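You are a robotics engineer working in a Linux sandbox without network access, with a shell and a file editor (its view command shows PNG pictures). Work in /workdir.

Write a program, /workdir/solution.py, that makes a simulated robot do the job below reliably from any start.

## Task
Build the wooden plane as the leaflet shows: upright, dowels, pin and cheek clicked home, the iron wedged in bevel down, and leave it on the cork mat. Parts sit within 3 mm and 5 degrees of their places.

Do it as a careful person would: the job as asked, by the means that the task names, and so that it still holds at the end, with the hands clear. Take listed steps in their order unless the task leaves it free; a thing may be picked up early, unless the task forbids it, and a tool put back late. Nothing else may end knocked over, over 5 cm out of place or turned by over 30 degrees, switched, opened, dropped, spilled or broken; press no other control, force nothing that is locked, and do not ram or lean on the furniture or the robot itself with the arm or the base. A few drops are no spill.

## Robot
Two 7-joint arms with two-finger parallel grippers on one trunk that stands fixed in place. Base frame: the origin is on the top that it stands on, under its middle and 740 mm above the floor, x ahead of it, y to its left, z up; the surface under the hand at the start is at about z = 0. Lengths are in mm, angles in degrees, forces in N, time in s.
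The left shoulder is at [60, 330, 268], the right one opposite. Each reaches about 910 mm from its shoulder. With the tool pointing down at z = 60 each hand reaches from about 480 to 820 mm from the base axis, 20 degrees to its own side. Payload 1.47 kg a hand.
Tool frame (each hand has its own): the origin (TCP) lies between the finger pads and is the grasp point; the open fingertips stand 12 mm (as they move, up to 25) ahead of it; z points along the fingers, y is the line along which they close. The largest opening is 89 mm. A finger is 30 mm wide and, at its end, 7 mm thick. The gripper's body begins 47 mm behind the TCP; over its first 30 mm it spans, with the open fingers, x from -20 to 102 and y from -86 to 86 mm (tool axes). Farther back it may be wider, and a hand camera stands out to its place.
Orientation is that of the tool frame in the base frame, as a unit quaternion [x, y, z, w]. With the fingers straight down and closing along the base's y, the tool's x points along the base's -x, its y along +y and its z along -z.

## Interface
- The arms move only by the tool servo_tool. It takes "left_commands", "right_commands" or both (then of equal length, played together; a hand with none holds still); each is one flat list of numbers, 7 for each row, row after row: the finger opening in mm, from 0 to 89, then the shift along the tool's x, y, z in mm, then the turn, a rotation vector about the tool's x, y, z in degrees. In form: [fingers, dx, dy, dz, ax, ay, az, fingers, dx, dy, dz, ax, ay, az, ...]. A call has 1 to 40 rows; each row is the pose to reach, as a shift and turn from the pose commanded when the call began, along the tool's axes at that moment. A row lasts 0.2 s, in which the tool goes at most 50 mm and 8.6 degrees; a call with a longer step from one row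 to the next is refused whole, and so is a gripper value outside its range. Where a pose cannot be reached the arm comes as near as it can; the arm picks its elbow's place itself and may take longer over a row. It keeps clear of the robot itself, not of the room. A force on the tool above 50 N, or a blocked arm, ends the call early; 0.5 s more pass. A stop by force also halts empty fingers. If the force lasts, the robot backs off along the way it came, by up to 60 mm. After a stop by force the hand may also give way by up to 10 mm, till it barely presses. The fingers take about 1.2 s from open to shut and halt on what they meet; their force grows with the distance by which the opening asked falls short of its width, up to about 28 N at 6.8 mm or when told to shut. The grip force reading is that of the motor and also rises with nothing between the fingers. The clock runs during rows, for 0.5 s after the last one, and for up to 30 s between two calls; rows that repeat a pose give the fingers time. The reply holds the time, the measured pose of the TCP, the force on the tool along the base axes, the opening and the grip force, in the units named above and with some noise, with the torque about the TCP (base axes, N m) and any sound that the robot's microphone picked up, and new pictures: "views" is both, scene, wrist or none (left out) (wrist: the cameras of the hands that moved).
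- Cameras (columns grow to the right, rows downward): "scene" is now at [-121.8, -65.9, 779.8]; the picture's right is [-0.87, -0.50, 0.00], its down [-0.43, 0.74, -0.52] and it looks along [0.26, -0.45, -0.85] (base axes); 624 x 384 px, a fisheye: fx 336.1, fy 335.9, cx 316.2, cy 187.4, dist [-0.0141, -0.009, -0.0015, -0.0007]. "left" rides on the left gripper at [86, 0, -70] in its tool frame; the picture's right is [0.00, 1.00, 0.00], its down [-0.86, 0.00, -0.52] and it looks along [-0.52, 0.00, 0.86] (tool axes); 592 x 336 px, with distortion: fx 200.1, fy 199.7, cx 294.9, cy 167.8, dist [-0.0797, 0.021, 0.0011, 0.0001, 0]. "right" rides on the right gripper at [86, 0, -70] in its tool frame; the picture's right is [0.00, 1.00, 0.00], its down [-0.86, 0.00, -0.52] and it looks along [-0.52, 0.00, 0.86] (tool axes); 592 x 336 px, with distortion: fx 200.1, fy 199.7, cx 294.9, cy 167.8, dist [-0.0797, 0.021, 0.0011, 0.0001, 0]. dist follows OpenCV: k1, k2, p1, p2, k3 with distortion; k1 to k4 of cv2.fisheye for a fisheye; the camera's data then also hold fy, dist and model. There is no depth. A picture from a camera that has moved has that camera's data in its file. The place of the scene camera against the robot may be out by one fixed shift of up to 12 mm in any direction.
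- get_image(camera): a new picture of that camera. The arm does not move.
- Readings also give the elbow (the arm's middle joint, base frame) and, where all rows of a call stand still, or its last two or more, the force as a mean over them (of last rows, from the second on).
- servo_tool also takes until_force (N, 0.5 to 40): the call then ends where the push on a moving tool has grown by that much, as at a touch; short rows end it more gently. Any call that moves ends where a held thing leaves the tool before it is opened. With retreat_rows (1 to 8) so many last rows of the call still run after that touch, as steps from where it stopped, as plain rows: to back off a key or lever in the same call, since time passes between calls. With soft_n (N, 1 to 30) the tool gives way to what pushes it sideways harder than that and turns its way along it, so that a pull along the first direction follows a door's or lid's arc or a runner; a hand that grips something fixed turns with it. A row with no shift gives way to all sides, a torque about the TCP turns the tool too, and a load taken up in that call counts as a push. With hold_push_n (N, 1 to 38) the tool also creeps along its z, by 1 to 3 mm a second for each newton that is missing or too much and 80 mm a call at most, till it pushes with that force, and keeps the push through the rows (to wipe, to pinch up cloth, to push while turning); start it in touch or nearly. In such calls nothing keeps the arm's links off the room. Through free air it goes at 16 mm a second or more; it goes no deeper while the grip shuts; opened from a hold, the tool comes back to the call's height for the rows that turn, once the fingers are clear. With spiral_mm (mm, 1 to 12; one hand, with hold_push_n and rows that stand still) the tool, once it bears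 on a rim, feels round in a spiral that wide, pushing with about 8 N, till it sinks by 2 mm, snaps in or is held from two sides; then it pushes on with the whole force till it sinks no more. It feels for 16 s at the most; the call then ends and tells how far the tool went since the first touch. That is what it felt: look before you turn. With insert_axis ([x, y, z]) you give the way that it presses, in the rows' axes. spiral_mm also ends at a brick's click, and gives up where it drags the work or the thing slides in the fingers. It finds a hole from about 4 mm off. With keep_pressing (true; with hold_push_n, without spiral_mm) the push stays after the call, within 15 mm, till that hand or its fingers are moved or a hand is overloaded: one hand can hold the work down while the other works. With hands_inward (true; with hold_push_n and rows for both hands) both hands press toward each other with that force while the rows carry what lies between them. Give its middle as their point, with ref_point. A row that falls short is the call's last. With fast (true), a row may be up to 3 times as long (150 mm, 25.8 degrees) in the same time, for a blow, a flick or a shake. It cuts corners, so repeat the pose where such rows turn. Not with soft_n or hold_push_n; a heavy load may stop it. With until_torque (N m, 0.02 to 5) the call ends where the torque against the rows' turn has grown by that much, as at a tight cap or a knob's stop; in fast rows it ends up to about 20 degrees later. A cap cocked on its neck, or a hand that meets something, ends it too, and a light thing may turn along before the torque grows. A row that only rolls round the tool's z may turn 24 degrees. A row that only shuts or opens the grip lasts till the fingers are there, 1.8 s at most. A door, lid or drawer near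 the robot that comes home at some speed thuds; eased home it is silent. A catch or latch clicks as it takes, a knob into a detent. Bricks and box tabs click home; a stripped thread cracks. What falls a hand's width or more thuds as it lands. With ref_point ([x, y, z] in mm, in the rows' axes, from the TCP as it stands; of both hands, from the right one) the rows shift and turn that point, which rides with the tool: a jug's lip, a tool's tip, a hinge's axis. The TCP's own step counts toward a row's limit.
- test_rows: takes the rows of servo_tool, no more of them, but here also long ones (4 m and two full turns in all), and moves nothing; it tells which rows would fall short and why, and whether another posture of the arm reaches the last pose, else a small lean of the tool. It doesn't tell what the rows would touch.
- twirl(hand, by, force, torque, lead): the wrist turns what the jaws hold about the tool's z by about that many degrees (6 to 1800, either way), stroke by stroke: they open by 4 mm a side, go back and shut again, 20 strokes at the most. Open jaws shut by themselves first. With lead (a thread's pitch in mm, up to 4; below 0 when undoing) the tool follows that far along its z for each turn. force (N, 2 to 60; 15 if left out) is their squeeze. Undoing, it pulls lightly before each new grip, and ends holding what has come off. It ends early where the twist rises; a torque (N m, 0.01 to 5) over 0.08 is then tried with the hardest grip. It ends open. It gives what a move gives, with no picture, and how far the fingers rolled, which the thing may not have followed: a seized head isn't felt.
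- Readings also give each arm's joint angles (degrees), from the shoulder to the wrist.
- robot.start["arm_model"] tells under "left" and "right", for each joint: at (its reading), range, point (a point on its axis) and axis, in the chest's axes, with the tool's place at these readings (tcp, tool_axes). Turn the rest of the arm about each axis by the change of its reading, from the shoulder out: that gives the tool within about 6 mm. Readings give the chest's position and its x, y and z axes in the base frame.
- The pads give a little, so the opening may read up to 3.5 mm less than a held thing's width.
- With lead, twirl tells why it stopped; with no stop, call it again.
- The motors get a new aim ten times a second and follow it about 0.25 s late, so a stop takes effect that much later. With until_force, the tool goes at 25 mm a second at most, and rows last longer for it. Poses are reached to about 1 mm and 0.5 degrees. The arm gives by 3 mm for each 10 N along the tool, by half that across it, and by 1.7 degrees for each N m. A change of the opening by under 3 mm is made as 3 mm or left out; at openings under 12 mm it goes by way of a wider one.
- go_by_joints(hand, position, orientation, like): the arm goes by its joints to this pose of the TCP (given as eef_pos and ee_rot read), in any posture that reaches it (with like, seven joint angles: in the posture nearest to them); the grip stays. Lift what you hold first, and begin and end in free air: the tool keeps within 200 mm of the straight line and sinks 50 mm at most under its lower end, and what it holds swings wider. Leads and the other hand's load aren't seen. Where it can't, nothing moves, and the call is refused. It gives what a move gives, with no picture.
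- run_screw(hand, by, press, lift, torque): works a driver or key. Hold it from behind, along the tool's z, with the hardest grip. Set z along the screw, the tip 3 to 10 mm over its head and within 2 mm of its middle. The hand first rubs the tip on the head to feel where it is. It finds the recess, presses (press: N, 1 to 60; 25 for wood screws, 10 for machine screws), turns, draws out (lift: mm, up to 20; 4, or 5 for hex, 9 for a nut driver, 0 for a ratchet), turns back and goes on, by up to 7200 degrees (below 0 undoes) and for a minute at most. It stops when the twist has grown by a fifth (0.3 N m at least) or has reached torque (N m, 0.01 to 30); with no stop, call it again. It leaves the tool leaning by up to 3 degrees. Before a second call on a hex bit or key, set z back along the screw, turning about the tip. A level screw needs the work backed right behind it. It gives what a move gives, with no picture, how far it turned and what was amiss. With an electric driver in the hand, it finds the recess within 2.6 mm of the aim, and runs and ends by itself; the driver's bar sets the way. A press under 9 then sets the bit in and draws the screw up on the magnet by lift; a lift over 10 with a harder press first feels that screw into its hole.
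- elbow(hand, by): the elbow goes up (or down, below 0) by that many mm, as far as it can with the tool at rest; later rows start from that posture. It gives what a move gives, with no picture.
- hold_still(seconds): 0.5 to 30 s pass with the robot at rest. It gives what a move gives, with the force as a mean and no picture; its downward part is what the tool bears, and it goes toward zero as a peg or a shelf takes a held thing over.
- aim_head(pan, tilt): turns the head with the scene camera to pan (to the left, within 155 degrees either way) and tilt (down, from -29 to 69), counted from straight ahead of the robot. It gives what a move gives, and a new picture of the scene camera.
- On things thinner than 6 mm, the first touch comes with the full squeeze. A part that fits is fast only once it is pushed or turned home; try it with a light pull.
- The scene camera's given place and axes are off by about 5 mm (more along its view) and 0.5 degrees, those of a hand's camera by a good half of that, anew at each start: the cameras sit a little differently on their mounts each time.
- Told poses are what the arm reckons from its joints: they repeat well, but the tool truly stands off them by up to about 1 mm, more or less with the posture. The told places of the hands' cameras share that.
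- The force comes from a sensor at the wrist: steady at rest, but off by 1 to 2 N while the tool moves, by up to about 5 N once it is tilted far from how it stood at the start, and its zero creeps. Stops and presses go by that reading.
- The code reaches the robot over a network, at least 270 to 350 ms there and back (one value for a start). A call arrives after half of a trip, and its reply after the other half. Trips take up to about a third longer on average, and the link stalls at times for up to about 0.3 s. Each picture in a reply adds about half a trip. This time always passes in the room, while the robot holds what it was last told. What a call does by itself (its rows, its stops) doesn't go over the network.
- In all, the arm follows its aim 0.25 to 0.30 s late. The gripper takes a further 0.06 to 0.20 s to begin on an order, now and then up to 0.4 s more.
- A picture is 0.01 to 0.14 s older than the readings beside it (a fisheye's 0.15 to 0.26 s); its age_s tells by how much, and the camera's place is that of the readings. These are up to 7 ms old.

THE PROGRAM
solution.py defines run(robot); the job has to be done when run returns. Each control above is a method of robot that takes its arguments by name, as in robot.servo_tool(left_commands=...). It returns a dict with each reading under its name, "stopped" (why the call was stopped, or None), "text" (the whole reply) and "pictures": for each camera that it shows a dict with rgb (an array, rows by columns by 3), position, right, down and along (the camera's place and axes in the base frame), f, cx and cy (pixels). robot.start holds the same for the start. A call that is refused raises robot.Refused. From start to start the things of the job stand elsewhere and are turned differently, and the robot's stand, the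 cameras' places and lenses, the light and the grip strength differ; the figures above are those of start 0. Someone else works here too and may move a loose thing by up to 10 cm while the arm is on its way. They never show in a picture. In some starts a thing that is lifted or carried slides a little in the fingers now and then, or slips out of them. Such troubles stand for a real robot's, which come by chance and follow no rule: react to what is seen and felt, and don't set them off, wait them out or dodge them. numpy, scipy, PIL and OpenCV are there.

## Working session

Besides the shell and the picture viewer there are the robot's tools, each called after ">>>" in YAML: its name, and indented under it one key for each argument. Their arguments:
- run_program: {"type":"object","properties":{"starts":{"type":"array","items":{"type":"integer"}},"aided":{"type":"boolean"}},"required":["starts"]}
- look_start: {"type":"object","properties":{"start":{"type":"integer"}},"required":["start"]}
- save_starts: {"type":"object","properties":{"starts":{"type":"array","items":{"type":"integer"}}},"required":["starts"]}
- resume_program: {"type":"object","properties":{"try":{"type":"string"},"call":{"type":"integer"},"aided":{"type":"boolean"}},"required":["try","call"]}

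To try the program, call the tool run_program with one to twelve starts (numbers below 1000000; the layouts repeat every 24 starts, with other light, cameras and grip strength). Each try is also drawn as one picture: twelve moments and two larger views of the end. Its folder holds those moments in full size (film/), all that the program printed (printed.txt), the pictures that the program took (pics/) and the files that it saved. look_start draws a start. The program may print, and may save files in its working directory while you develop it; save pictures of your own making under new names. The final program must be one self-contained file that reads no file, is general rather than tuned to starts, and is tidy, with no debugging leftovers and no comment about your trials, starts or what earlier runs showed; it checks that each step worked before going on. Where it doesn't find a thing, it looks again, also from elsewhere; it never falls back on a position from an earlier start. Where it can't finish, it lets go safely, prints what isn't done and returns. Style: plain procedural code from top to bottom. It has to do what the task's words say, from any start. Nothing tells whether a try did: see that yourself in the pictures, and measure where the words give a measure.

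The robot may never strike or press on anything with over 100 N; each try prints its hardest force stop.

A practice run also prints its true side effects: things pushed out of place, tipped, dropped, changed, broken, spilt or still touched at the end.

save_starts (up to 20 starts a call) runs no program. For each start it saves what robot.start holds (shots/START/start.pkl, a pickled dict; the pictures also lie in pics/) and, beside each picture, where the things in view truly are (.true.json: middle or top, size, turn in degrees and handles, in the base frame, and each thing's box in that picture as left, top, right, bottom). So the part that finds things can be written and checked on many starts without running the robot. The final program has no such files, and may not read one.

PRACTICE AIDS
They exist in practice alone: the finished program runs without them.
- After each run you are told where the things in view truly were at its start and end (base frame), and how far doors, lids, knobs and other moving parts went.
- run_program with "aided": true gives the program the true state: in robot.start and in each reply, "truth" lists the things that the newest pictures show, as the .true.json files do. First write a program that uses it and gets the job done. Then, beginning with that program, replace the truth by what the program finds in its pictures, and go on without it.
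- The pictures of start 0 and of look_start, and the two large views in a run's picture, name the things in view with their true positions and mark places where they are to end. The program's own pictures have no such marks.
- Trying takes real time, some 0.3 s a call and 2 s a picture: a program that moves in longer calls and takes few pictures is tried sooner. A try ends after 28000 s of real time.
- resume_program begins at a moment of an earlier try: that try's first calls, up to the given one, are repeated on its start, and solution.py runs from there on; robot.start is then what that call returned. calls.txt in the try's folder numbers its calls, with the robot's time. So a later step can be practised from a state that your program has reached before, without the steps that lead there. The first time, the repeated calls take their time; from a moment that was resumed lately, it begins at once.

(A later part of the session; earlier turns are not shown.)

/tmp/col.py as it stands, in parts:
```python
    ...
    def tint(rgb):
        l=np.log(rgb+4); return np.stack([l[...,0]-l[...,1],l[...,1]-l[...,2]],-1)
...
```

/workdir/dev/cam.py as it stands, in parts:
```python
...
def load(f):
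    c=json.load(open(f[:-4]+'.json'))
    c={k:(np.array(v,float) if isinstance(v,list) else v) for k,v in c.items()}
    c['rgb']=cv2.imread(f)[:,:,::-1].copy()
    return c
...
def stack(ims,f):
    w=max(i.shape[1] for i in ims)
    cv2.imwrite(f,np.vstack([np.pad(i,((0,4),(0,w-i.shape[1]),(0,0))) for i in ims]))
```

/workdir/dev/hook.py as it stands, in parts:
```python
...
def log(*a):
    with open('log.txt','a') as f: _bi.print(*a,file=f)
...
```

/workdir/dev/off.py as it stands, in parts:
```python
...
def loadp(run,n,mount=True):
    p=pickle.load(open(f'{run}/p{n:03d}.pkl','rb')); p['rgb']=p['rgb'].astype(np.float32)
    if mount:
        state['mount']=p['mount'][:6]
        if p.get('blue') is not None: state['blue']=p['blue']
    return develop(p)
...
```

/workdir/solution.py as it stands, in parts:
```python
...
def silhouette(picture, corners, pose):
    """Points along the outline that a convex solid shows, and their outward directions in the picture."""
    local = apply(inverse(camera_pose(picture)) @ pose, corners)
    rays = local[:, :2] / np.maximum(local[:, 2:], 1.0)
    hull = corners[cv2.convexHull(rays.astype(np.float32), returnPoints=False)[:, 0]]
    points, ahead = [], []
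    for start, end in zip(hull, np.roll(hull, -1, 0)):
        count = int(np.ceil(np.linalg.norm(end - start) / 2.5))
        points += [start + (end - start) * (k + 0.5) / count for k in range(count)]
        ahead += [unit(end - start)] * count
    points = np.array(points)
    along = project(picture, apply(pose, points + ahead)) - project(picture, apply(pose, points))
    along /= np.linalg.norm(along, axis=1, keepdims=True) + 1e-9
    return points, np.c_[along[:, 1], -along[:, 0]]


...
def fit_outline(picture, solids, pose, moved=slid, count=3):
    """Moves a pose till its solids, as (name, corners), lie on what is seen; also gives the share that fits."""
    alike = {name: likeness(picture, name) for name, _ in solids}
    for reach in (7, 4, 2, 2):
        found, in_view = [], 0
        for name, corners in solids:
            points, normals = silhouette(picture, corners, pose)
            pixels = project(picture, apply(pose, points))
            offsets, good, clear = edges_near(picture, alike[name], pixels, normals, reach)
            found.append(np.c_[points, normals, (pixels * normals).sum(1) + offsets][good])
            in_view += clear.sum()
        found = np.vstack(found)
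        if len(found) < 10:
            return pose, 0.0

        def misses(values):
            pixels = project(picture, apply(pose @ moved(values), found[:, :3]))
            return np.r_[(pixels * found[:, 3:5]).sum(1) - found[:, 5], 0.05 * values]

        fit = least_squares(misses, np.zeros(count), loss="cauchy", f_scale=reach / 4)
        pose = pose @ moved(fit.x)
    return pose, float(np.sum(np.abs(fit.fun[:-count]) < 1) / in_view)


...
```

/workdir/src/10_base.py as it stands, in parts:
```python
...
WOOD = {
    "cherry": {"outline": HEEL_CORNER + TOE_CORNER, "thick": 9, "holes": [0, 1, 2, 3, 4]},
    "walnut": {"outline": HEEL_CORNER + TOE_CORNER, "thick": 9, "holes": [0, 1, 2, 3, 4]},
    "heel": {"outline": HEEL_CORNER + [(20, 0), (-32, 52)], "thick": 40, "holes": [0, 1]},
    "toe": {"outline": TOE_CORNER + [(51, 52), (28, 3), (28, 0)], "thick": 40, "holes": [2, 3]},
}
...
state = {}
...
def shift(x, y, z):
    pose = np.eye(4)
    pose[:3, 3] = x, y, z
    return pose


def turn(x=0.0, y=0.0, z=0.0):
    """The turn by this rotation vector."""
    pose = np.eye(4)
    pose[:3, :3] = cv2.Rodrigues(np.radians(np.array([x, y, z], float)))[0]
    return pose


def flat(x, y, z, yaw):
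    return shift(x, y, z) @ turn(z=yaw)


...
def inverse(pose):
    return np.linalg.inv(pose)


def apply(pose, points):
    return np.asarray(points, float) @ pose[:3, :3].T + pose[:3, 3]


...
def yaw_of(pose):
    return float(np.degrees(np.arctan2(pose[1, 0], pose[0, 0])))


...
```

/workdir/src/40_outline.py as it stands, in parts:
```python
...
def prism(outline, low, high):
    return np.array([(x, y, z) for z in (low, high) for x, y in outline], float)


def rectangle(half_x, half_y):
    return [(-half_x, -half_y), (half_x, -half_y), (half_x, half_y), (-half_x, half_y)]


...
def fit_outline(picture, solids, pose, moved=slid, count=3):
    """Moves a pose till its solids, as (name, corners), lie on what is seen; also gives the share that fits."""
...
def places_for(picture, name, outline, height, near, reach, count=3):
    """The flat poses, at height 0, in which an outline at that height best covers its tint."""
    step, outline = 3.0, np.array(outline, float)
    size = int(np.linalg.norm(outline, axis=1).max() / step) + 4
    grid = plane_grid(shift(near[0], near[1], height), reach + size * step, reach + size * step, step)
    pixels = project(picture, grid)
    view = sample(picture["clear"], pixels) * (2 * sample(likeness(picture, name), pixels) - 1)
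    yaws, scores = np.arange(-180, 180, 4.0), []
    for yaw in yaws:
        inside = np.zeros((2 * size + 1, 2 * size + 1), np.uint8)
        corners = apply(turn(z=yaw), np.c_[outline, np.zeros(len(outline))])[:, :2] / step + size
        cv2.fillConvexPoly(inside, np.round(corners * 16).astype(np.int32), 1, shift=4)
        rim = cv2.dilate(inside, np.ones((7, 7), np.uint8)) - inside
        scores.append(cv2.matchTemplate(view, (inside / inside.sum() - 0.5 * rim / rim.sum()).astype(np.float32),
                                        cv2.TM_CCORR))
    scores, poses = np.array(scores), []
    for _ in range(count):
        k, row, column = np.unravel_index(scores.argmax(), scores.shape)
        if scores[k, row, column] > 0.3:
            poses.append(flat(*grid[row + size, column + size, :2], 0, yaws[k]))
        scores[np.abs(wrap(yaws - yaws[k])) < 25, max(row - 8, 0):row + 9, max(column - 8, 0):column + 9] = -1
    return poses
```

View /tmp/m.png

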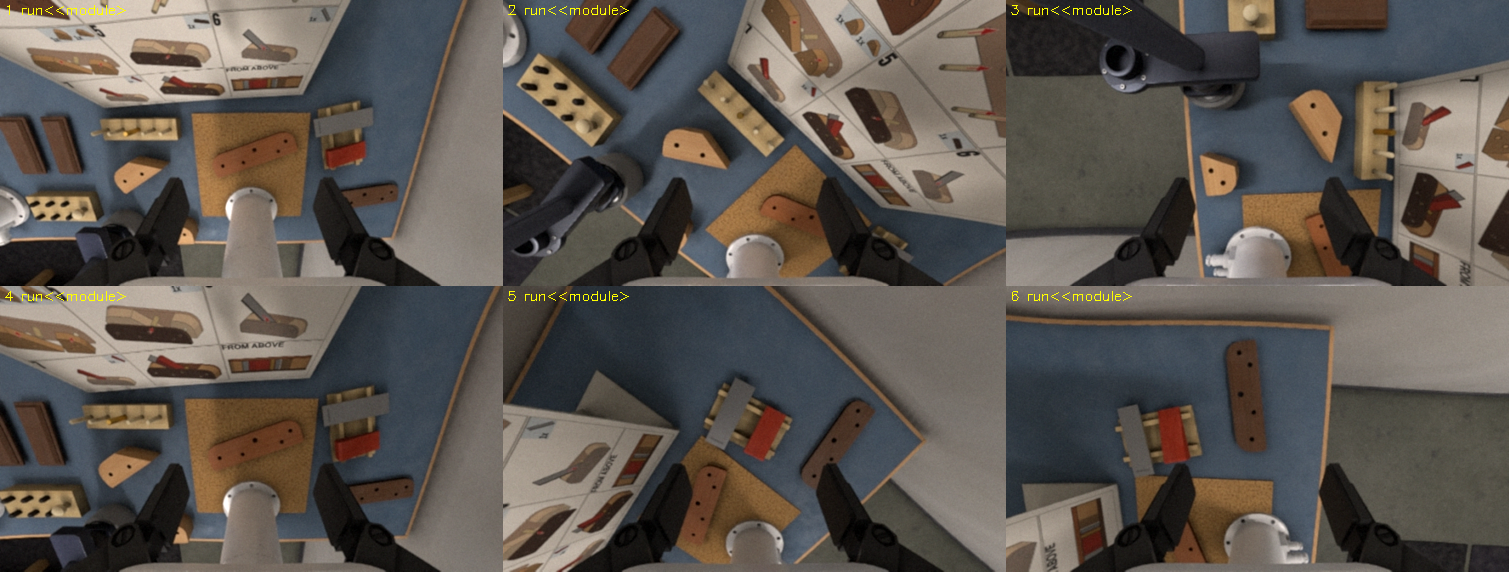

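```bash
cd /workdir; python - <<'E'
s=open('/workdir/src/40_outline.py').read()
s=s.replace('''    """The flat poses, at height 0, in which an outline at that height best covers its tint."""''','''    """The flat poses, at height 0, in which an outline at that height best covers its tint, as (score, pose)."""''')
s=s.replace('''            poses.append(flat(*grid[row + size, column + size, :2], 0, yaws[k]))''','''            poses.append((float(scores[k, row, column]), flat(*grid[row + size, column + size, :2], 0, yaws[k])))''')
open('/workdir/src/40_outline.py','w').write(s)
E
cat > /tmp/a.py <<'E'
exec(open('/workdir/dev/off.py').read())
import time
board=np.array([(x,y,z) for x in(-210,210) for y,z in((0,0),(96.5,265),(2,0),(98.5,265))],float)
def cen(o): o=np.array(o,float); return (o.min(0)+o.max(0))/2
for s in (23,4,9,21,12,10):
    state.pop('blue',None)
    P=[loadp(f'runs/023_start{s}',n) for n in range(1,11)]
    T={t['name']:t for p in P for t in p['truth']}
    t=T['wooden plane leaflet']; L=flat(*t['centre'][:2],0,t['yaw'])@shift(0,-96.5,0)
    for p in (P[0],P[3]):
        t0=time.time()
        c=places_for(p,'iron',rectangle(210,5),0,(380,-330),180,2)
        sc,g=c[0]
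        if g[0,1]<0: g=g@turn(z=180)
        g=g@shift(0,-5,0)
        F,sh=fit_outline(p,[('iron',board)],g)
        e=inverse(L)@g; e2=inverse(L)@F
        print(s,'leaf %.2f'%sc,e[:2,3],'%.1f'%yaw_of(e),'fit',e2[:2,3],'%.1f %.2f'%(yaw_of(e2),sh),'%.1fs'%(time.time()-t0),end=' | ')
        sc,g=places_for(p,'cork',rectangle(128,123),4,(165,-330),100,1)[0]
        F,sh=fit_outline(p,[('cork',prism(rectangle(128,123),0,4))],g); print('mat %.2f'%sc,g[:2,3],yaw_of(g),F[:2,3],'%.1f %.2f'%(yaw_of(F),sh))
    for name,tn,o,h in (('cherry','cherry plane cheek',WOOD['cherry']['outline'],13),('walnut','walnut plane cheek',WOOD['walnut']['outline'],9),('heel','heel block',WOOD['heel']['outline'],40),('toe','toe block',WOOD['toe']['outline'],40),('block','dowel block',rectangle(82,22),24),('iron','thick plane iron',rectangle(62,19),20),('wedge','plane wedge',rectangle(45,19),27)):
        t=T[tn]; o=np.array(o,float)-cen(o); R=flat(*t['centre'][:2],0,t['yaw']); out=[]
        for k in (0,1,2,4,5):
            p=P[k]; near=apply(p['tool'],[0,0,0])[:2]
            for sc,g in places_for(p,name,o,h,near,200,2): out.append((sc,k+1,inverse(R)@g))
        out.sort(key=lambda a:-a[0])
        print('   ',name.ljust(7),' '.join('[%.2f v%d %3.0f %4.0f]'%(sc,k,np.linalg.norm(e[:2,3]),yaw_of(e)) for sc,k,e in out[:7]))
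E
python /tmp/a.py
```

```text
23 leaf 0.81 [-18.04  -2.69] -1.0 fit [-2.49 -4.56] 0.1 0.60 0.3s | mat 0.77 [ 161. -331.] -180.0 [ 162.32 -331.56] -179.7 0.75
23 leaf 0.83 [-21.04  -2.53] -1.0 fit [-9.42 -4.1 ] 0.1 0.62 0.5s | mat 0.74 [ 161. -331.] -180.0 [ 162.81 -330.24] -179.7 0.58
    cherry  [1.17 v1   3    2] [1.11 v1   5 -178] [0.82 v5   7    2] [0.78 v5   5 -178] [0.75 v2   7   -2] [0.74 v2   9 -178] [0.33 v3  87  154]
    walnut  [1.09 v6   2   -2] [1.07 v6   3  178] [0.54 v5   9    6] [0.51 v5   5 -174]
    heel    [1.24 v3   7    1] [1.16 v2   6   -3] [0.89 v3  22  177] [0.88 v2  19 -171] [0.43 v1 101  149] [0.39 v1 124  -31]
    toe     [1.31 v3   3    1] [1.11 v3   6  117] [1.08 v2 182   25] [1.05 v2 181 -147] [0.47 v1 130  -95] [0.46 v1 267  -23]
    block   [1.25 v2   1   -2] [1.25 v2   1  178] [1.05 v3   9    2] [1.05 v3   9 -178] [0.76 v1  38   -2] [0.76 v1  38  178]
    iron    [1.20 v5   3    2] [1.20 v5   3 -178] [1.18 v1   3    2] [1.18 v1   3 -178] [0.95 v2 273  -22] [0.95 v2 273  158] [0.80 v6 297   38]
    wedge   [1.17 v5   3    2] [1.17 v5   3 -178] [1.08 v1   7    2] [1.08 v1   7 -178] [1.06 v6   5   -2] [1.06 v6   5  178]
4 leaf 1.02 [24.96  3.65] 1.0 fit [3.04 2.38] 0.0 0.65 0.5s | mat 0.76 [ 167. -328.] -180.0 [ 168.24 -329.89] 180.0 0.75
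4 leaf 1.03 [24.96  3.65] 1.0 fit [6.75 2.47] 0.0 0.68 0.5s | mat 0.69 [ 167. -328.] -180.0 [ 168.21 -329.71] 180.0 0.78
    cherry  [1.19 v1   4   -1] [1.10 v1   2  179] [0.69 v2   8   -1] [0.66 v2  11  179] [0.53 v5   4    3] [0.49 v5  13 -177]
    walnut  [0.81 v6   4   -2] [0.79 v6   4  178]
    heel    [1.28 v3   2   -1] [1.10 v2   9   -1] [0.93 v2  18   27] [0.87 v3  29  175] [0.46 v1 358    3] [0.45 v1  40   -5]
    toe     [1.27 v3   4    4] [1.06 v3   7 -104] [0.96 v2 117   -8] [0.95 v2 111 -176] [0.66 v1 380  120] [0.62 v1 393  -44] [0.37 v5 468  140]
    block   [1.26 v2   3   -1] [1.26 v2   3  179] [0.98 v1  21   -1] [0.98 v1  21  179]
    iron    [1.25 v5   3    0] [1.25 v5   3  180] [1.18 v6   3    0] [1.18 v6   3  180] [0.94 v1 295  -12] [0.94 v1 295  168] [0.81 v2 332  -96]
    wedge   [1.21 v5   3    4] [1.21 v5   3 -176] [1.20 v6   1   -4] [1.20 v6   1  176] [0.31 v1  59   -8] [0.31 v1  59  172]
9 leaf 1.08 [-10.12   5.97] -0.0 fit [-1.28  4.31] 0.2 0.64 0.5s | mat 0.76 [ 167. -331.] -180.0 [ 168.59 -333.34] -179.9 0.54
9 leaf 1.08 [-10.12   5.97] -0.0 fit [-0.91  4.2 ] 0.1 0.70 0.3s | mat 0.73 [ 167. -331.] -180.0 [ 168.08 -328.53] -179.6 0.52
    cherry  [1.12 v2   5   -2] [1.10 v1   3   -2] [1.06 v2   5  178] [1.04 v1   6  178] [0.51 v6   3   -2] [0.50 v6  12  178] [0.48 v3  70   -2]
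    walnut  [0.92 v5 285  -21] [0.85 v5 288  159] [0.76 v6   3   -1] [0.75 v6   6  179]
    heel    [1.29 v2   5    0] [1.11 v3   1   -4] [0.88 v2   9  -28] [0.86 v3  11   24] [0.81 v1  16   16] [0.61 v1   8  -16] [0.44 v5 322   88]
    toe     [1.26 v3   6   -2] [1.07 v2 132  122] [1.06 v3 127  122] [1.05 v2 138   10] [0.67 v1 138 -154] [0.65 v1 138  178] [0.48 v5 307 -150]
    block   [1.24 v2   4    1] [1.24 v2   4 -179] [0.88 v1  28    1] [0.88 v1  28 -179] [0.55 v3  34   -3] [0.55 v3  34  177] [0.31 v6 416   21]
    iron    [1.26 v5   2    2] [1.26 v5   2 -178] [1.22 v6   3    2] [1.22 v6   3 -178] [0.98 v1 188   -2] [0.98 v1 188  178] [0.87 v2 431   90]
    wedge   [1.26 v6   0   -2] [1.26 v6   0  178] [1.22 v5   2    2] [1.22 v5   2 -178] [0.67 v1  19    6] [0.67 v1  19 -174]
21 leaf 0.94 [-6.53  2.37] -1.0 fit [4.57 1.12] -0.2 0.58 0.5s | mat 0.79 [ 164. -334.] -180.0 [ 166.42 -336.86] 180.0 0.55
21 leaf 0.93 [-6.53  2.37] -1.0 fit [5.06 1.49] -0.2 0.62 0.5s | mat 0.75 [ 167. -334.] -180.0 [ 166.82 -333.07] -180.0 0.59
    cherry  [1.10 v1   6   -0] [1.06 v1   9  180] [1.06 v2   2   -0] [0.99 v2   5  180] [0.90 v5   6   -0] [0.82 v5   5  180] [0.55 v6   6   -0]
    walnut  [0.94 v6   3   -2] [0.91 v6   7  178]
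    heel    [1.20 v2   6   -1] [0.95 v1   9   -5] [0.84 v3   7   -1] [0.82 v2  19  179] [0.81 v1  13   23] [0.78 v3  25   51]
    toe     [1.21 v3   6    2] [1.05 v2 136   10] [1.02 v3  10 -110] [1.02 v2 127  122] [0.90 v1 131  146] [0.88 v1 137 -146] [0.32 v5 482 -178]
    block   [1.23 v2   5   -2] [1.23 v2   5  178] [1.00 v3   5   -2] [1.00 v3   5  178] [0.89 v1  28   -2] [0.89 v1  28  178]
    iron    [1.27 v5   5    2] [1.27 v5   5 -178] [1.12 v6   6    2] [1.12 v6   6 -178] [0.97 v1   9    2] [0.97 v1   9 -178] [0.97 v2 436 -114]
    wedge   [1.26 v5   6    2] [1.26 v5   6 -178] [1.25 v6   6   -2] [1.25 v6   6  178] [0.55 v1  38   -2] [0.55 v1  38  178]
12 leaf 0.96 [5.85 0.88] 1.0 fit [-2.6 -0.6] -0.5 0.70 0.4s | mat 0.76 [ 164. -331.] -180.0 [ 164.04 -331.82] 180.0 0.53
12 leaf 0.99 [9.45 3.13] 1.0 fit [-1.16  0.07] -0.5 0.77 0.3s | mat 0.72 [ 164. -331.] -180.0 [ 164.52 -331.87] -180.0 0.53
    cherry  [1.15 v1   3    0] [1.09 v1   4 -180] [0.84 v2   8    0] [0.81 v2   8 -180] [0.35 v3  71  176] [0.34 v3  47    0]
    walnut  [1.05 v6   2   -0] [1.04 v6   4 -180] [0.96 v5 304   -8] [0.88 v5 305  172] [0.30 v2 494   76]
    heel    [1.24 v3   4    0] [1.13 v2   6   -4] [0.86 v3  27  176] [0.81 v2  10  -32] [0.57 v1  11    4] [0.48 v1  16   32]
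    toe     [1.20 v3   5   -2] [1.06 v3 158 -150] [0.97 v2 161  134] [0.95 v2 170   18] [0.46 v1 167 -142] [0.44 v5 446 -170] [0.43 v1 135  -66]
    block   [1.22 v2   3    1] [1.22 v2   3 -179] [0.98 v3   1    1] [0.98 v3   1 -179] [0.93 v1  25    1] [0.93 v1  25 -179]
    iron    [1.26 v5   0    1] [1.26 v5   0 -179] [0.99 v1 280   -7] [0.99 v1 280  173] [0.98 v6   3    1] [0.98 v6   3 -179] [0.96 v2 529  -79]
    wedge   [1.28 v5   0    5] [1.28 v5   0 -175] [1.21 v6   5   -3] [1.21 v6   5  177] [0.41 v1  32  -19] [0.41 v1  32  161]
10 leaf 0.90 [12.84  1.39] 2.0 fit [-4.9   0.09] 0.4 0.63 0.3s | mat 0.75 [ 167. -328.] -180.0 [ 166.92 -327.12] -179.9 0.85
10 leaf 0.92 [12.84  1.39] 2.0 fit [-4.98 -0.19] 0.4 0.69 0.3s | mat 0.70 [ 164. -325.] -180.0 [ 166.16 -327.27] -179.8 0.84
    cherry  [1.21 v2   6   -0] [1.12 v2   6 -180] [1.12 v1   2   -0] [1.08 v1   2 -180] [0.50 v3  77    4] [0.45 v3  73 -176] [0.45 v5   6   -0]
    walnut  [0.71 v6   6 -178] [0.70 v6   4    2] [0.61 v5 294  -26] [0.59 v5 294  154]
    heel    [1.29 v2   5    1] [1.23 v3   8    1] [0.90 v2  14   29] [0.86 v3  27  169] [0.46 v1 123  177] [0.36 v6 371   77] [0.36 v1 142   -3]
    toe     [1.21 v3   3   -2] [1.07 v3 145  122] [1.07 v2 161 -158] [1.06 v2 163   10] [0.49 v1 273  -38] [0.49 v1 272  -10] [0.40 v5 512  138]
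    block   [1.21 v2   5    0] [1.21 v2   5  180] [0.91 v3  20    0] [0.91 v3  20  180] [0.90 v1  23    0] [0.90 v1  23  180]
    iron    [1.18 v5   1   -0] [1.18 v5   1 -180] [0.98 v1 146   72] [0.98 v1 146 -108] [0.87 v2 309  -20] [0.87 v2 309  160] [0.80 v6 364   64]
    wedge   [1.29 v6   3   -4] [1.29 v6   3  176] [1.08 v5   6    4] [1.08 v5   6 -176] [0.79 v1  25    4] [0.79 v1  25 -176]
```

```bash
cd /workdir; cp -r src src_old; cat > src/10_base.py <<'E'
"""Builds the wooden plane with the right arm and its hand camera.

Lengths are in mm, angles in degrees, forces in N; poses are 4 x 4 matrices.
A wooden part's frame has x toward the toe, y up from the sole and z across the plane,
from the cherry cheek toward the walnut one, with z = 0 on the face that the part lies on.
The frames of the iron and the wedge lie in the middle of their undersides, with x toward the thin end.
The upright body's frame lies in the middle of its sole, with x toward the toe and z up.
"""
import itertools

import cv2
import numpy as np
from scipy.optimize import least_squares
from scipy.spatial import ConvexHull
from scipy.spatial.transform import Rotation

COLUMN = np.array([60.0, -330.0])
SHOULDER = np.array([60.0, -330.0, 268.0])
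WRIST = np.array([0.0, 0.0, -247.0])
WALL_Y = -730.0
LEAFLET_HALF, LEAFLET_DEPTH, LEAFLET_HEIGHT = 210.0, 96.5, 265.0
MAT_TOP, REST_TOP = 4.0, 16.0
HOLES = np.array([[-72, 24], [-26, 16], [54, 14], [76, 30], [6.9, 35]], float)
HEEL_END = [(-67, 52), (-87, 44), (-95, 24), (-95, 0)]
TOE_END = [(95, 0), (95, 30), (89, 45), (73, 52)]
WOOD = {
    "cherry": {"outline": HEEL_END + TOE_END, "thick": 9, "seat": 0, "holes": [0, 1, 2, 3, 4]},
    "heel": {"outline": HEEL_END + [(20, 0), (-32, 52)], "thick": 40, "seat": 9, "holes": [0, 1]},
    "toe": {"outline": TOE_END + [(51, 52), (28, 3), (28, 0)], "thick": 40, "seat": 9, "holes": [2, 3]},
    "walnut": {"outline": HEEL_END + TOE_END, "thick": 9, "seat": 49, "holes": [0, 1, 2, 3, 4]},
}
# ln(red / green) and ln(green / blue), counted from those of the blue table.
TINTS = {"cherry": (0.63, 0.60), "walnut": (0.50, 0.44), "heel": (0.40, 0.49), "toe": (0.40, 0.49),
         "block": (0.305, 0.465), "dowel": (0.245, 0.36), "pin": (0.40, 0.90), "iron": (0.18, 0.17),
         "leaflet": (0.18, 0.17), "cork": (0.46, 0.66)}

state = {}


class Failure(Exception):
    """A step that could not be done."""


# ---------------------------------------------------------------- geometry

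def shift(x, y, z):
    pose = np.eye(4)
    pose[:3, 3] = x, y, z
    return pose


def turn(x=0.0, y=0.0, z=0.0):
    """The turn by this rotation vector."""
    pose = np.eye(4)
    pose[:3, :3] = cv2.Rodrigues(np.radians(np.array([x, y, z], float)))[0]
    return pose


def flat(x, y, z, yaw):
    return shift(x, y, z) @ turn(z=yaw)


def down(yaw=0.0, lean=0.0):
    """Fingers down with the camera looking toward yaw; a positive lean tips them that way."""
    return turn(z=yaw) @ turn(y=180.0 - lean)


def polar(bearing, radius, height, yaw=0.0, lean=0.0):
    """A tool pose counted from the arm's column; at yaw 0 the camera looks toward the column."""
    return flat(*COLUMN, height, bearing) @ shift(radius, 0, 0) @ down(180 + yaw, lean)


def inverse(pose):
    return np.linalg.inv(pose)


def apply(pose, points):
    return np.asarray(points, float) @ pose[:3, :3].T + pose[:3, 3]


def rotation_vector(pose):
    return Rotation.from_matrix(pose[:3, :3]).as_rotvec(degrees=True)


def yaw_of(pose):
    return float(np.degrees(np.arctan2(pose[1, 0], pose[0, 0])))


def wrap(angle):
    return (angle + 180.0) % 360.0 - 180.0


def apart(first, second):
    """The distance and the angle between two poses."""
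    return (float(np.linalg.norm(first[:3, 3] - second[:3, 3])),
            float(np.linalg.norm(rotation_vector(inverse(first) @ second))))


def raised(pose, height):
    return shift(0, 0, height) @ pose


def unit(vector):
    return np.asarray(vector, float) / np.linalg.norm(vector)


def prism(outline, low, high):
    return np.array([(x, y, z) for z in (low, high) for x, y in outline], float)


def rectangle(half_x, half_y):
    return [(-half_x, -half_y), (half_x, -half_y), (half_x, half_y), (-half_x, half_y)]


def ring(radius, count):
    angles = np.linspace(0, 2 * np.pi, count, endpoint=False)
    return radius * np.c_[np.cos(angles), np.sin(angles)]


def tip_ahead(width):
    """How far the fingertips stand ahead of the TCP at this opening."""
    return float(np.sqrt(55.0 ** 2 - (width / 2 - 9.0) ** 2) - 30.5)


# ---------------------------------------------------------------- the arm's model

def joint_chain(angles):
    """The tool's pose, and a point and the axis of each joint, at these joint angles."""
    model = state["model"]
    carried, points, axes = shift(*state["chest"]), [], []
    for point, axis, reading, angle in zip(model["point"], model["axis"], model["at"], angles):
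        point, axis = np.array(point), unit(axis)
        points.append(apply(carried, point))
        axes.append(carried[:3, :3] @ axis)
        carried = carried @ shift(*point) @ turn(*(axis * (angle - reading))) @ shift(*-point)
    tool = shift(*model["tcp"])
    tool[:3, :3] = Rotation.from_matrix(np.array(model["tool_axes"]).T).as_matrix()
    return carried @ tool, np.array(points), np.array(axes)


def solve_joints(pose, swivel):
    """Joint angles for a pose with the third joint at swivel, or None."""
    wrist = apply(pose, WRIST)[:2] - COLUMN
    angles = np.array([np.degrees(np.arctan2(wrist[1], wrist[0])), -20, 0, 145, 0, 55, 0], float)
    tool, _, axes = joint_chain(angles)
    angles[6] = rotation_vector(pose @ inverse(tool)) @ axes[6]
    for _ in range(80):
        angles[2] += np.clip(swivel - angles[2], -6, 6)
        tool, points, axes = joint_chain(angles)
        error = np.r_[pose[:3, 3] - tool[:3, 3], 200 * np.radians(rotation_vector(pose @ inverse(tool)))]
        if np.linalg.norm(error) < 0.2 and abs(angles[2] - swivel) < 1e-6:
            return np.r_[wrap(angles[:3]), angles[3], wrap(angles[4:])]
        jacobian = np.vstack([np.cross(axes, tool[:3, 3] - points).T, 200 * axes.T])
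        jacobian[:, 2] = 0
        step = np.degrees(jacobian.T @ np.linalg.solve(jacobian @ jacobian.T + 25 * np.eye(6), error))
        angles += step * min(1.0, 15 / (np.abs(step).max() + 1e-9))
    return None


def posture_for(poses):
    """The strain of the posture that stays farthest off the joints' ends at these poses, and its first angles."""
    low = np.array([-165, -70, -165, 20, -120, 12, -155])
    high = np.array([165, 70, 165, 174, 120, 150, 155])
    best, least = None, np.inf
    for swivel in (0, 35, -35, 70, -70):
        strain, solutions = 0.04 * abs(swivel), []
        for pose in poses:
            angles = solve_joints(pose, swivel) if strain < least else None
            if angles is None:
                strain = np.inf
                break
            over = np.maximum(low - angles, 0) + np.maximum(angles - high, 0)
            strain += over @ [1, 0.2, 1, 1, 0.2, 0.2, 0.5] + 0.003 * abs(angles[6]) + 5 * max(angles[3] - 180, 0)
            solutions.append(angles)
        if strain < least:
            best, least = solutions[0], strain
    return least, best


def hand_corners(opening):
    """Points in the tool's frame that span the fingers, the camera and the wrist."""
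    finger, knuckle = opening / 2 + 8, opening / 2 + 42
    corners = [(x, y, z) for x in (-18, 18) for y, z in ((finger, tip_ahead(opening)), (knuckle, -47), (knuckle, -77))]
    corners += [(x, 33, z) for x in (-33, 33) for z in (-150, -295)]
    corners += [(102, 25, -47), (105, 25, -100), (47, 0, -295), (-47, 0, -295)]
    return np.array([(x, side * y, z) for x, y, z in corners for side in (-1, 1)])


def room_at(points):
    """How far the nearest of the points stays from the wall, the column and the leaflet."""
    room = np.minimum(points[:, 1] - WALL_Y, np.linalg.norm(points[:, :2] - COLUMN, axis=1) - 45)
    if "leaflet" in state["at"]:
        x, y, z = apply(inverse(state["at"]["leaflet"]), points).T
        room = np.minimum(room, np.max([z * LEAFLET_DEPTH / LEAFLET_HEIGHT - y, np.abs(x) - LEAFLET_HALF,
                                        z - LEAFLET_HEIGHT], axis=0))
    return float(room.min())


def grip_costs(grips, places, opening):
    """For each grip, a tool pose in a part's frame, how awkward it is with the part at these places."""
    corners = hand_corners(opening)
    return np.array([0.3 * rank + sum(posture_for([place @ grip])[0]
                                      + 2 * max(10 - room_at(apply(place @ grip, corners)), 0) for place in places)
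                     for rank, grip in enumerate(grips)])


def between(start, end, step=30.0, step_turn=6.0):
    """Evenly spaced poses on the straight way from start to end."""
    distance, angle = apart(start, end)
    count = int(max(1, np.ceil(distance / step), np.ceil(angle / step_turn)))
    change = inverse(start) @ end
    return [start @ shift(*(change[:3, 3] * k / count)) @ turn(*(rotation_vector(change) * k / count))
            for k in range(1, count + 1)]


def curve(start, end, lift, outward, level):
    """Poses on a curve round the arm's column; its middle is lifted, bowed outward and levelled as told."""
    ends = []
    for pose in (start, end):
        x, y = pose[:2, 3] - COLUMN
        bearing, yaw = np.degrees(np.arctan2(y, x)), np.degrees(np.arctan2(-pose[0, 1], pose[1, 1]))
        tilt = rotation_vector(inverse(down(yaw)) @ pose)
        ends.append(np.array([bearing, np.hypot(x, y), pose[2, 3], wrap(yaw - bearing - 180), *tilt]))
    poses = []
    for along in np.linspace(0, 1, 25):
        bearing, radius, height, yaw, *tilt = ends[0] + (ends[1] - ends[0]) * along
        bow = min(1.0, 1.3 * np.sin(np.pi * along))
        poses.append(polar(bearing, radius + outward * bow, height + lift * bow, yaw)
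                     @ turn(*(np.array(tilt) * (1 - level * bow))))
    return poses


def way(start, end):
    """Rows from one hover to another that keep the hand and its load clear, and the arm from folding up."""
    corners = np.vstack([hand_corners(state["opening"]), state["load"]])

    def trouble(bows):
        cost = 0.1 * bows[0] + 0.1 * abs(bows[1]) + 5 * bows[2]
        for pose in curve(start, end, *bows):
            points = apply(pose, corners)
            cost += 3 * max(15 - room_at(points), 0) + max(state["clear height"] - points[:, 2].min(), 0)
            cost += max(230 - np.linalg.norm(apply(pose, WRIST) - SHOULDER), 0)
        return cost

    poses = [start]
    for pose in curve(start, end, *min(itertools.product((0, 40, 90), (0, -30, 30), (0, 1)), key=trouble)):
        distance, angle = apart(poses[-1], pose)
        if distance > 15 or angle > 3:
            poses += between(poses[-1], pose, 40, 8)
    return poses[1:] + between(poses[-1], end)


# ---------------------------------------------------------------- moving

def measured(reply, hand="right"):
    pose = shift(*reply[hand + "_eef_pos"])
    pose[:3, :3] = Rotation.from_quat(reply[hand + "_ee_rot"]).as_matrix()
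    return pose


def take_in(reply):
    state["tool"] = state["aim"] = measured(reply)
    state["width"], state["force"] = reply["right_width"], np.array(reply["right_wrist_force"])
    state["heard"] += str(reply.get("heard") or "")
    return reply


def rows_for(poses, start, opening):
    rows = []
    for pose in poses:
        change = inverse(start) @ pose
        rows += [opening, *change[:3, 3], *rotation_vector(change)]
    return [float(value) for value in rows]


def follow(poses, rest=1, **options):
    """Plays the poses as rows, repeats the last one rest times, and tells why it stopped early, if it did."""
    poses = list(poses) + [poses[-1]] * rest
    while True:
        start, part, poses = state["aim"], poses[:40], poses[40:]
        rows = rows_for(part, start, state["opening"])
        stopped = take_in(state["robot"].servo_tool(right_commands=rows, **options))["stopped"] or ""
        if "row's line" in stopped:
            line = [pose for a, b in zip([start] + part, part) for pose in between(a, b, 0.25)]
            state["aim"] = min(line, key=lambda pose: np.linalg.norm(pose[:3, 3] - state["tool"][:3, 3]))
        elif not stopped:
            state["aim"] = part[-1]
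        if stopped or not poses:
            return stopped


def glide(poses):
    """Follows poses through free air and tells whether the last one was reached."""
    for _ in range(2):
        stopped = follow(poses)
        distance, angle = apart(poses[-1], state["tool"])
        if not stopped and distance < 2 and angle < 2:
            return True
        state["aim"] = state["tool"]
        if stopped or distance > 15:
            break
        poses = between(state["aim"], poses[-1])
    return False


def move(pose, step=30.0):
    if not glide(between(state["aim"], pose, step)):
        raise Failure("the hand was kept from a pose")


def feel(pose, force, step=3.0):
    """Goes straight toward a pose and tells whether the push grew by force on the way."""
    return bool(follow(between(state["aim"], pose, step, step), rest=2, until_force=force))


def set_fingers(opening):
    state["opening"] = opening
    follow([state["aim"]], rest=2)


def in_reach(*poses):
    reply = state["robot"].test_rows(right_commands=rows_for(poses, state["aim"], state["opening"]))
    return "fall short" not in reply["text"]


def take_posture(pose, *later):
    """Goes by the joints to a pose, in a posture that suits the later poses too."""
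    like = posture_for([pose, *later])[1]
    if like is not None:
        try:
            take_in(state["robot"].go_by_joints(
                hand="right", position=[float(v) for v in pose[:3, 3]],
                orientation=[float(v) for v in Rotation.from_matrix(pose[:3, :3]).as_quat()],
                like=[float(v) for v in like]))
        except state["robot"].Refused:
            pass
    move(pose)


def travel(pose, *later):
    """Goes from one hover to another, and tells whether the later poses are in reach from there."""
    if not glide(way(state["aim"], pose)) or (later and not in_reach(*later)):
        take_posture(pose, *later)
        return not later or in_reach(*later)
    return True
E
cat > src/20_cam.py <<'E'


# ---------------------------------------------------------------- the hand camera

def look():
    """A new picture of the hand camera, taken at rest."""
    told = state["robot"].get_image(camera="right")["pictures"]["right"]
    pose = shift(*told["position"])
    pose[:3, :3] = np.array([told["right"], told["down"], told["along"]], float).T
    return develop({"rgb": np.asarray(told["rgb"], np.float32), "told": pose, "tool": state["tool"],
                    "lens": np.array([told["f"], told["fy"], told["cx"], told["cy"]], float),
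                    "dist": np.array(told["dist"], float), "width": state["width"]})


def develop(picture):
    """Adds the tint of each pixel, and a mask of the pixels that the hand itself does not cover."""
    logs = np.log(cv2.GaussianBlur(picture["rgb"], (0, 0), 0.7) + 4)
    tint = np.dstack([logs[..., 0] - logs[..., 1], logs[..., 1] - logs[..., 2]])
    if "blue" not in state:
        bluest = np.median(tint[tint.sum(-1) < np.percentile(tint.sum(-1), 15)], 0)
        state["blue"] = np.median(tint[np.linalg.norm(tint - bluest, axis=-1) < 0.1], 0)
    picture["tint"] = tint - state["blue"]
    picture["clear"] = np.pad(np.ones(np.array(tint.shape[:2]) - 4, np.float32), 2)
    picture["clear"][int(project(picture, apply(picture["tool"], [38, 0, -52]))[1]) - 2:] = 0
    half, tip = picture["width"] / 2, tip_ahead(picture["width"])
    profiles = [[(half - 1, tip + 1), (half + 8, tip + 1), (half - 1, tip - 45), (half + 16, tip - 45)],
                [(half - 1, tip - 40), (half + 22, tip - 36), (min(half, 20) - 1, -52), (half + 36, -52)]]
    for profile, side in itertools.product(profiles, (-1, 1)):
        picture = masked(picture, [(x, side * y, z) for x in (-17, 18) for y, z in profile])
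    return picture


def masked(picture, corners):
    """The picture with a convex solid, given in the tool's frame, taken out of its clear pixels."""
    hull = cv2.convexHull(project(picture, apply(picture["tool"], corners)).astype(np.int32))
    clear = cv2.fillConvexPoly(picture["clear"].copy(), hull, 0)
    return {**picture, "clear": cv2.polylines(clear, [hull], True, 0, 4)}


def camera_pose(picture, mount=None):
    mount = state["mount"] if mount is None else mount
    return picture["told"] @ shift(*mount[:3]) @ turn(*mount[3:])


def project(picture, points, mount=None):
    """The pixels of points in the base frame; those outside the lens' field land far off."""
    local = apply(inverse(camera_pose(picture, mount)), points)
    depth = np.maximum(local[..., 2], 1e-3)
    x, y = np.clip(local[..., 0] / depth, -3, 3), np.clip(local[..., 1] / depth, -3, 3)
    k1, k2, p1, p2, k3 = picture["dist"]
    r2 = x * x + y * y
    radial = 1 + k1 * r2 + k2 * r2 ** 2 + k3 * r2 ** 3
    fx, fy, cx, cy = picture["lens"]
    return np.stack([fx * (x * radial + 2 * p1 * x * y + p2 * (r2 + 2 * x * x)) + cx,
                     fy * (y * radial + p1 * (r2 + 2 * y * y) + 2 * p2 * x * y) + cy], -1)


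def sample(image, pixels):
    """The image's values at pixels of any shape; 0 outside of it."""
    pixels = np.asarray(pixels, np.float32)
    grid = pixels.reshape(-1, pixels.shape[-2], 2)
    values = cv2.remap(image, grid[..., 0], grid[..., 1], cv2.INTER_LINEAR)
    return values.reshape(pixels.shape[:-1] + image.shape[2:])


def plane_grid(pose, half_x, half_y, step):
    """Points of a regular grid in the x-y plane of a pose, with y along the rows."""
    x, y = np.meshgrid(np.arange(-half_x, half_x + 1e-6, step), np.arange(-half_y, half_y + 1e-6, step))
    return apply(pose, np.stack([x, y, np.zeros_like(x)], -1))


def likeness(picture, name):
    """For each pixel, from 0 to 1, how much its tint is that of the named thing."""
    if name == "wedge":
        return np.clip((picture["tint"][..., 0] - 0.85) / 0.15, 0, 1).astype(np.float32)
    if name in ("body", "upright"):
        return np.max([likeness(picture, part) for part in ("cherry", "heel", "walnut")], axis=0)
    tint = np.array(state["tints"][name], np.float32)
    spread = 0.05 + 0.09 * np.linalg.norm(tint)
    return np.exp(-(np.linalg.norm(picture["tint"] - tint, axis=-1) / spread) ** 4 / 2).astype(np.float32)


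def share(picture, name, points):
    """How much of the points is in view, and how much of that has the named thing's tint."""
    pixels = project(picture, points)
    clear = sample(picture["clear"], pixels)
    return float(clear.mean()), float((sample(likeness(picture, name), pixels) * clear).sum() / (clear.sum() + 1e-6))


def inner_points(outline, height, inset=3.0):
    """Points spread over the inside of an outline."""
    outline = np.array(outline, np.float32)
    (x0, y0), (x1, y1) = outline.min(0), outline.max(0)
    return np.array([(x, y, height) for x in np.arange(x0, x1, 3.0) for y in np.arange(y0, y1, 3.0)
                     if cv2.pointPolygonTest(outline, (float(x), float(y)), True) >= inset])
E
cat > src/40_outline.py <<'E'


# ---------------------------------------------------------------- things by their outlines

def silhouette(picture, corners, pose):
    """Points along the outline that a convex solid shows, and their outward directions in the picture."""
    local = apply(inverse(camera_pose(picture)) @ pose, corners)
    rays = local[:, :2] / np.maximum(local[:, 2:], 1.0)
    hull = corners[cv2.convexHull(rays.astype(np.float32), returnPoints=False)[:, 0]]
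    points, ahead = [], []
    for start, end in zip(hull, np.roll(hull, -1, 0)):
        count = int(np.ceil(np.linalg.norm(end - start) / 2.5))
        points += [start + (end - start) * (k + 0.5) / count for k in range(count)]
        ahead += [unit(end - start)] * count
    points = np.array(points)
    along = project(picture, apply(pose, points + ahead)) - project(picture, apply(pose, points))
    along /= np.linalg.norm(along, axis=1, keepdims=True) + 1e-9
    return points, np.c_[along[:, 1], -along[:, 0]]


def hidden(points, eye, corners):
    """Which of the points a convex solid hides from the eye."""
    planes = ConvexHull(corners).equations
    slope = (points - eye) @ planes[:, :3].T + 1e-9
    crossing = -(planes[:, :3] @ eye + planes[:, 3] + 0.3) / slope
    return np.where(slope < 0, crossing, 0).max(1) < np.where(slope > 0, crossing, 1).min(1).clip(max=1)


def edges_near(picture, alike, pixels, normals, reach):
    """Where along each normal the thing's tint ends, in pixels, whether it clearly does, and whether it is in view."""
    steps = np.arange(-reach - 4, reach + 4.1, 0.5)
    lines = pixels[:, None] + steps[:, None] * normals[:, None]
    tint, colour = sample(alike, lines), sample(picture["rgb"], lines)
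    places = np.arange(8, len(steps) - 8)
    fall = tint[:, places[:, None] - [3, 4, 5, 6]].mean(2) - tint[:, places[:, None] + [3, 4, 5, 6]].mean(2)
    best = places[(fall - 0.01 * np.abs(steps[places])).argmax(1)]
    rows, window = np.arange(len(pixels))[:, None], best[:, None] + np.arange(-4, 5)
    slope = np.square(colour[rows, window + 1] - colour[rows, window - 1]).sum(2) ** 2 + 1e-6
    clear = sample(picture["clear"], lines)[rows, window].min(1) > 0.9
    return (slope * steps[window]).sum(1) / slope.sum(1), clear & (fall.max(1) > 0.5), clear


def slid(values):
    return flat(values[0], values[1], 0, values[2])


def fit_outline(picture, solids, pose, moved=slid, count=3):
    """Moves a pose till its solids, as (name, corners), lie on what is seen; also gives the share that fits."""
    alike = {name: likeness(picture, name) for name, _ in solids}
    for reach in (7, 4, 2, 2):
        found, in_view, eye = [], 0, apply(inverse(pose), picture["told"][:3, 3])
        for name, corners in solids:
            points, normals = silhouette(picture, corners, pose)
            shown = ~np.any([hidden(points, eye, other) for _, other in solids], axis=0)
            pixels = project(picture, apply(pose, points))
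            offsets, good, clear = edges_near(picture, alike[name], pixels, normals, reach)
            found.append(np.c_[points, normals, (pixels * normals).sum(1) + offsets][good & shown])
            in_view += np.sum(clear & shown)
        found = np.vstack(found)
        if len(found) < 10:
            return pose, 0.0

        def misses(values):
            pixels = project(picture, apply(pose @ moved(values), found[:, :3]))
            return np.r_[(pixels * found[:, 3:5]).sum(1) - found[:, 5], 0.05 * values]

        fit = least_squares(misses, np.zeros(count), loss="cauchy", f_scale=reach / 4)
        pose = pose @ moved(fit.x)
    return pose, float(np.sum(np.abs(fit.fun[:-count]) < 1) / in_view)


def middle_of(outline):
    return np.r_[(np.min(outline, 0) + np.max(outline, 0)) / 2, 0.0]


def places_for(picture, name, outline, height, near, reach, count=2):
    """The flat poses, at height 0, in which an outline at that height best covers its tint, as (score, pose)."""
    step, middle = 3.0, middle_of(outline)
    outline = np.c_[outline, np.zeros(len(outline))] - middle
    size = int(np.linalg.norm(outline, axis=1).max() / step) + 4
    grid = plane_grid(shift(near[0], near[1], height), reach + size * step, reach + size * step, step)
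    pixels = project(picture, grid)
    view = sample(picture["clear"], pixels) * (2 * sample(likeness(picture, name), pixels) - 1)
    yaws, scores = np.arange(-180, 180, 4.0), []
    for yaw in yaws:
        inside = np.zeros((2 * size + 1, 2 * size + 1), np.uint8)
        corners = apply(turn(z=yaw), outline)[:, :2] / step + size
        cv2.fillConvexPoly(inside, np.round(corners * 16).astype(np.int32), 1, shift=4)
        rim = cv2.dilate(inside, np.ones((7, 7), np.uint8)) - inside
        scores.append(cv2.matchTemplate(view, (inside / inside.sum() - 0.5 * rim / rim.sum()).astype(np.float32),
                                        cv2.TM_CCORR))
    scores, places = np.array(scores), []
    for _ in range(count):
        k, row, column = np.unravel_index(scores.argmax(), scores.shape)
        if scores[k, row, column] > 0.3:
            places.append((float(scores[k, row, column]),
                           flat(*grid[row + size, column + size, :2], 0, yaws[k]) @ shift(*-middle)))
        scores[np.abs(wrap(yaws - yaws[k])) < 25, max(row - 8, 0):row + 9, max(column - 8, 0):column + 9] = -1
    return places
E
grep -n '"stopped"\|stopped in' runs/021_start2/log.txt | head -3; python - <<'E'
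import pickle
d=pickle.load(open('/workdir/shots/0/start.pkl','rb')); print(d.keys()); print(d['arm_model']['right']['range'])
E
```

```text
30:20 feel {'until_force': 5} t555 [259.2, -305.8, 90.5] F [0.8, -2.8, 1.1] w 38.1 q -26 -21 -6 169 38 64 -148 stopped in row 31 : the force on the tool changed by as much as was as 
dict_keys(['stopped', 'text', 'time', 'left_eef_pos', 'left_ee_rot', 'left_wrist_force', 'left_wrist_torque', 'left_width', 'left_grip_force', 'left_joint angles', 'left_elbow', 'right_eef_pos', 'right_ee_rot', 'right_wrist_force', 'right_wrist_torque', 'right_width', 'right_grip_force', 'right_joint angles', 'right_elbow', 'chest position', 'chest axes', 'head pan, tilt', 'pictures', 'arm_model'])
[[-175.0, 175.0], [-116.0, 118.0], [-175.0, 175.0], [-3.0, 181.0], [-175.0, 175.0], [-95.0, 178.0], [-175.0, 175.0]]
```

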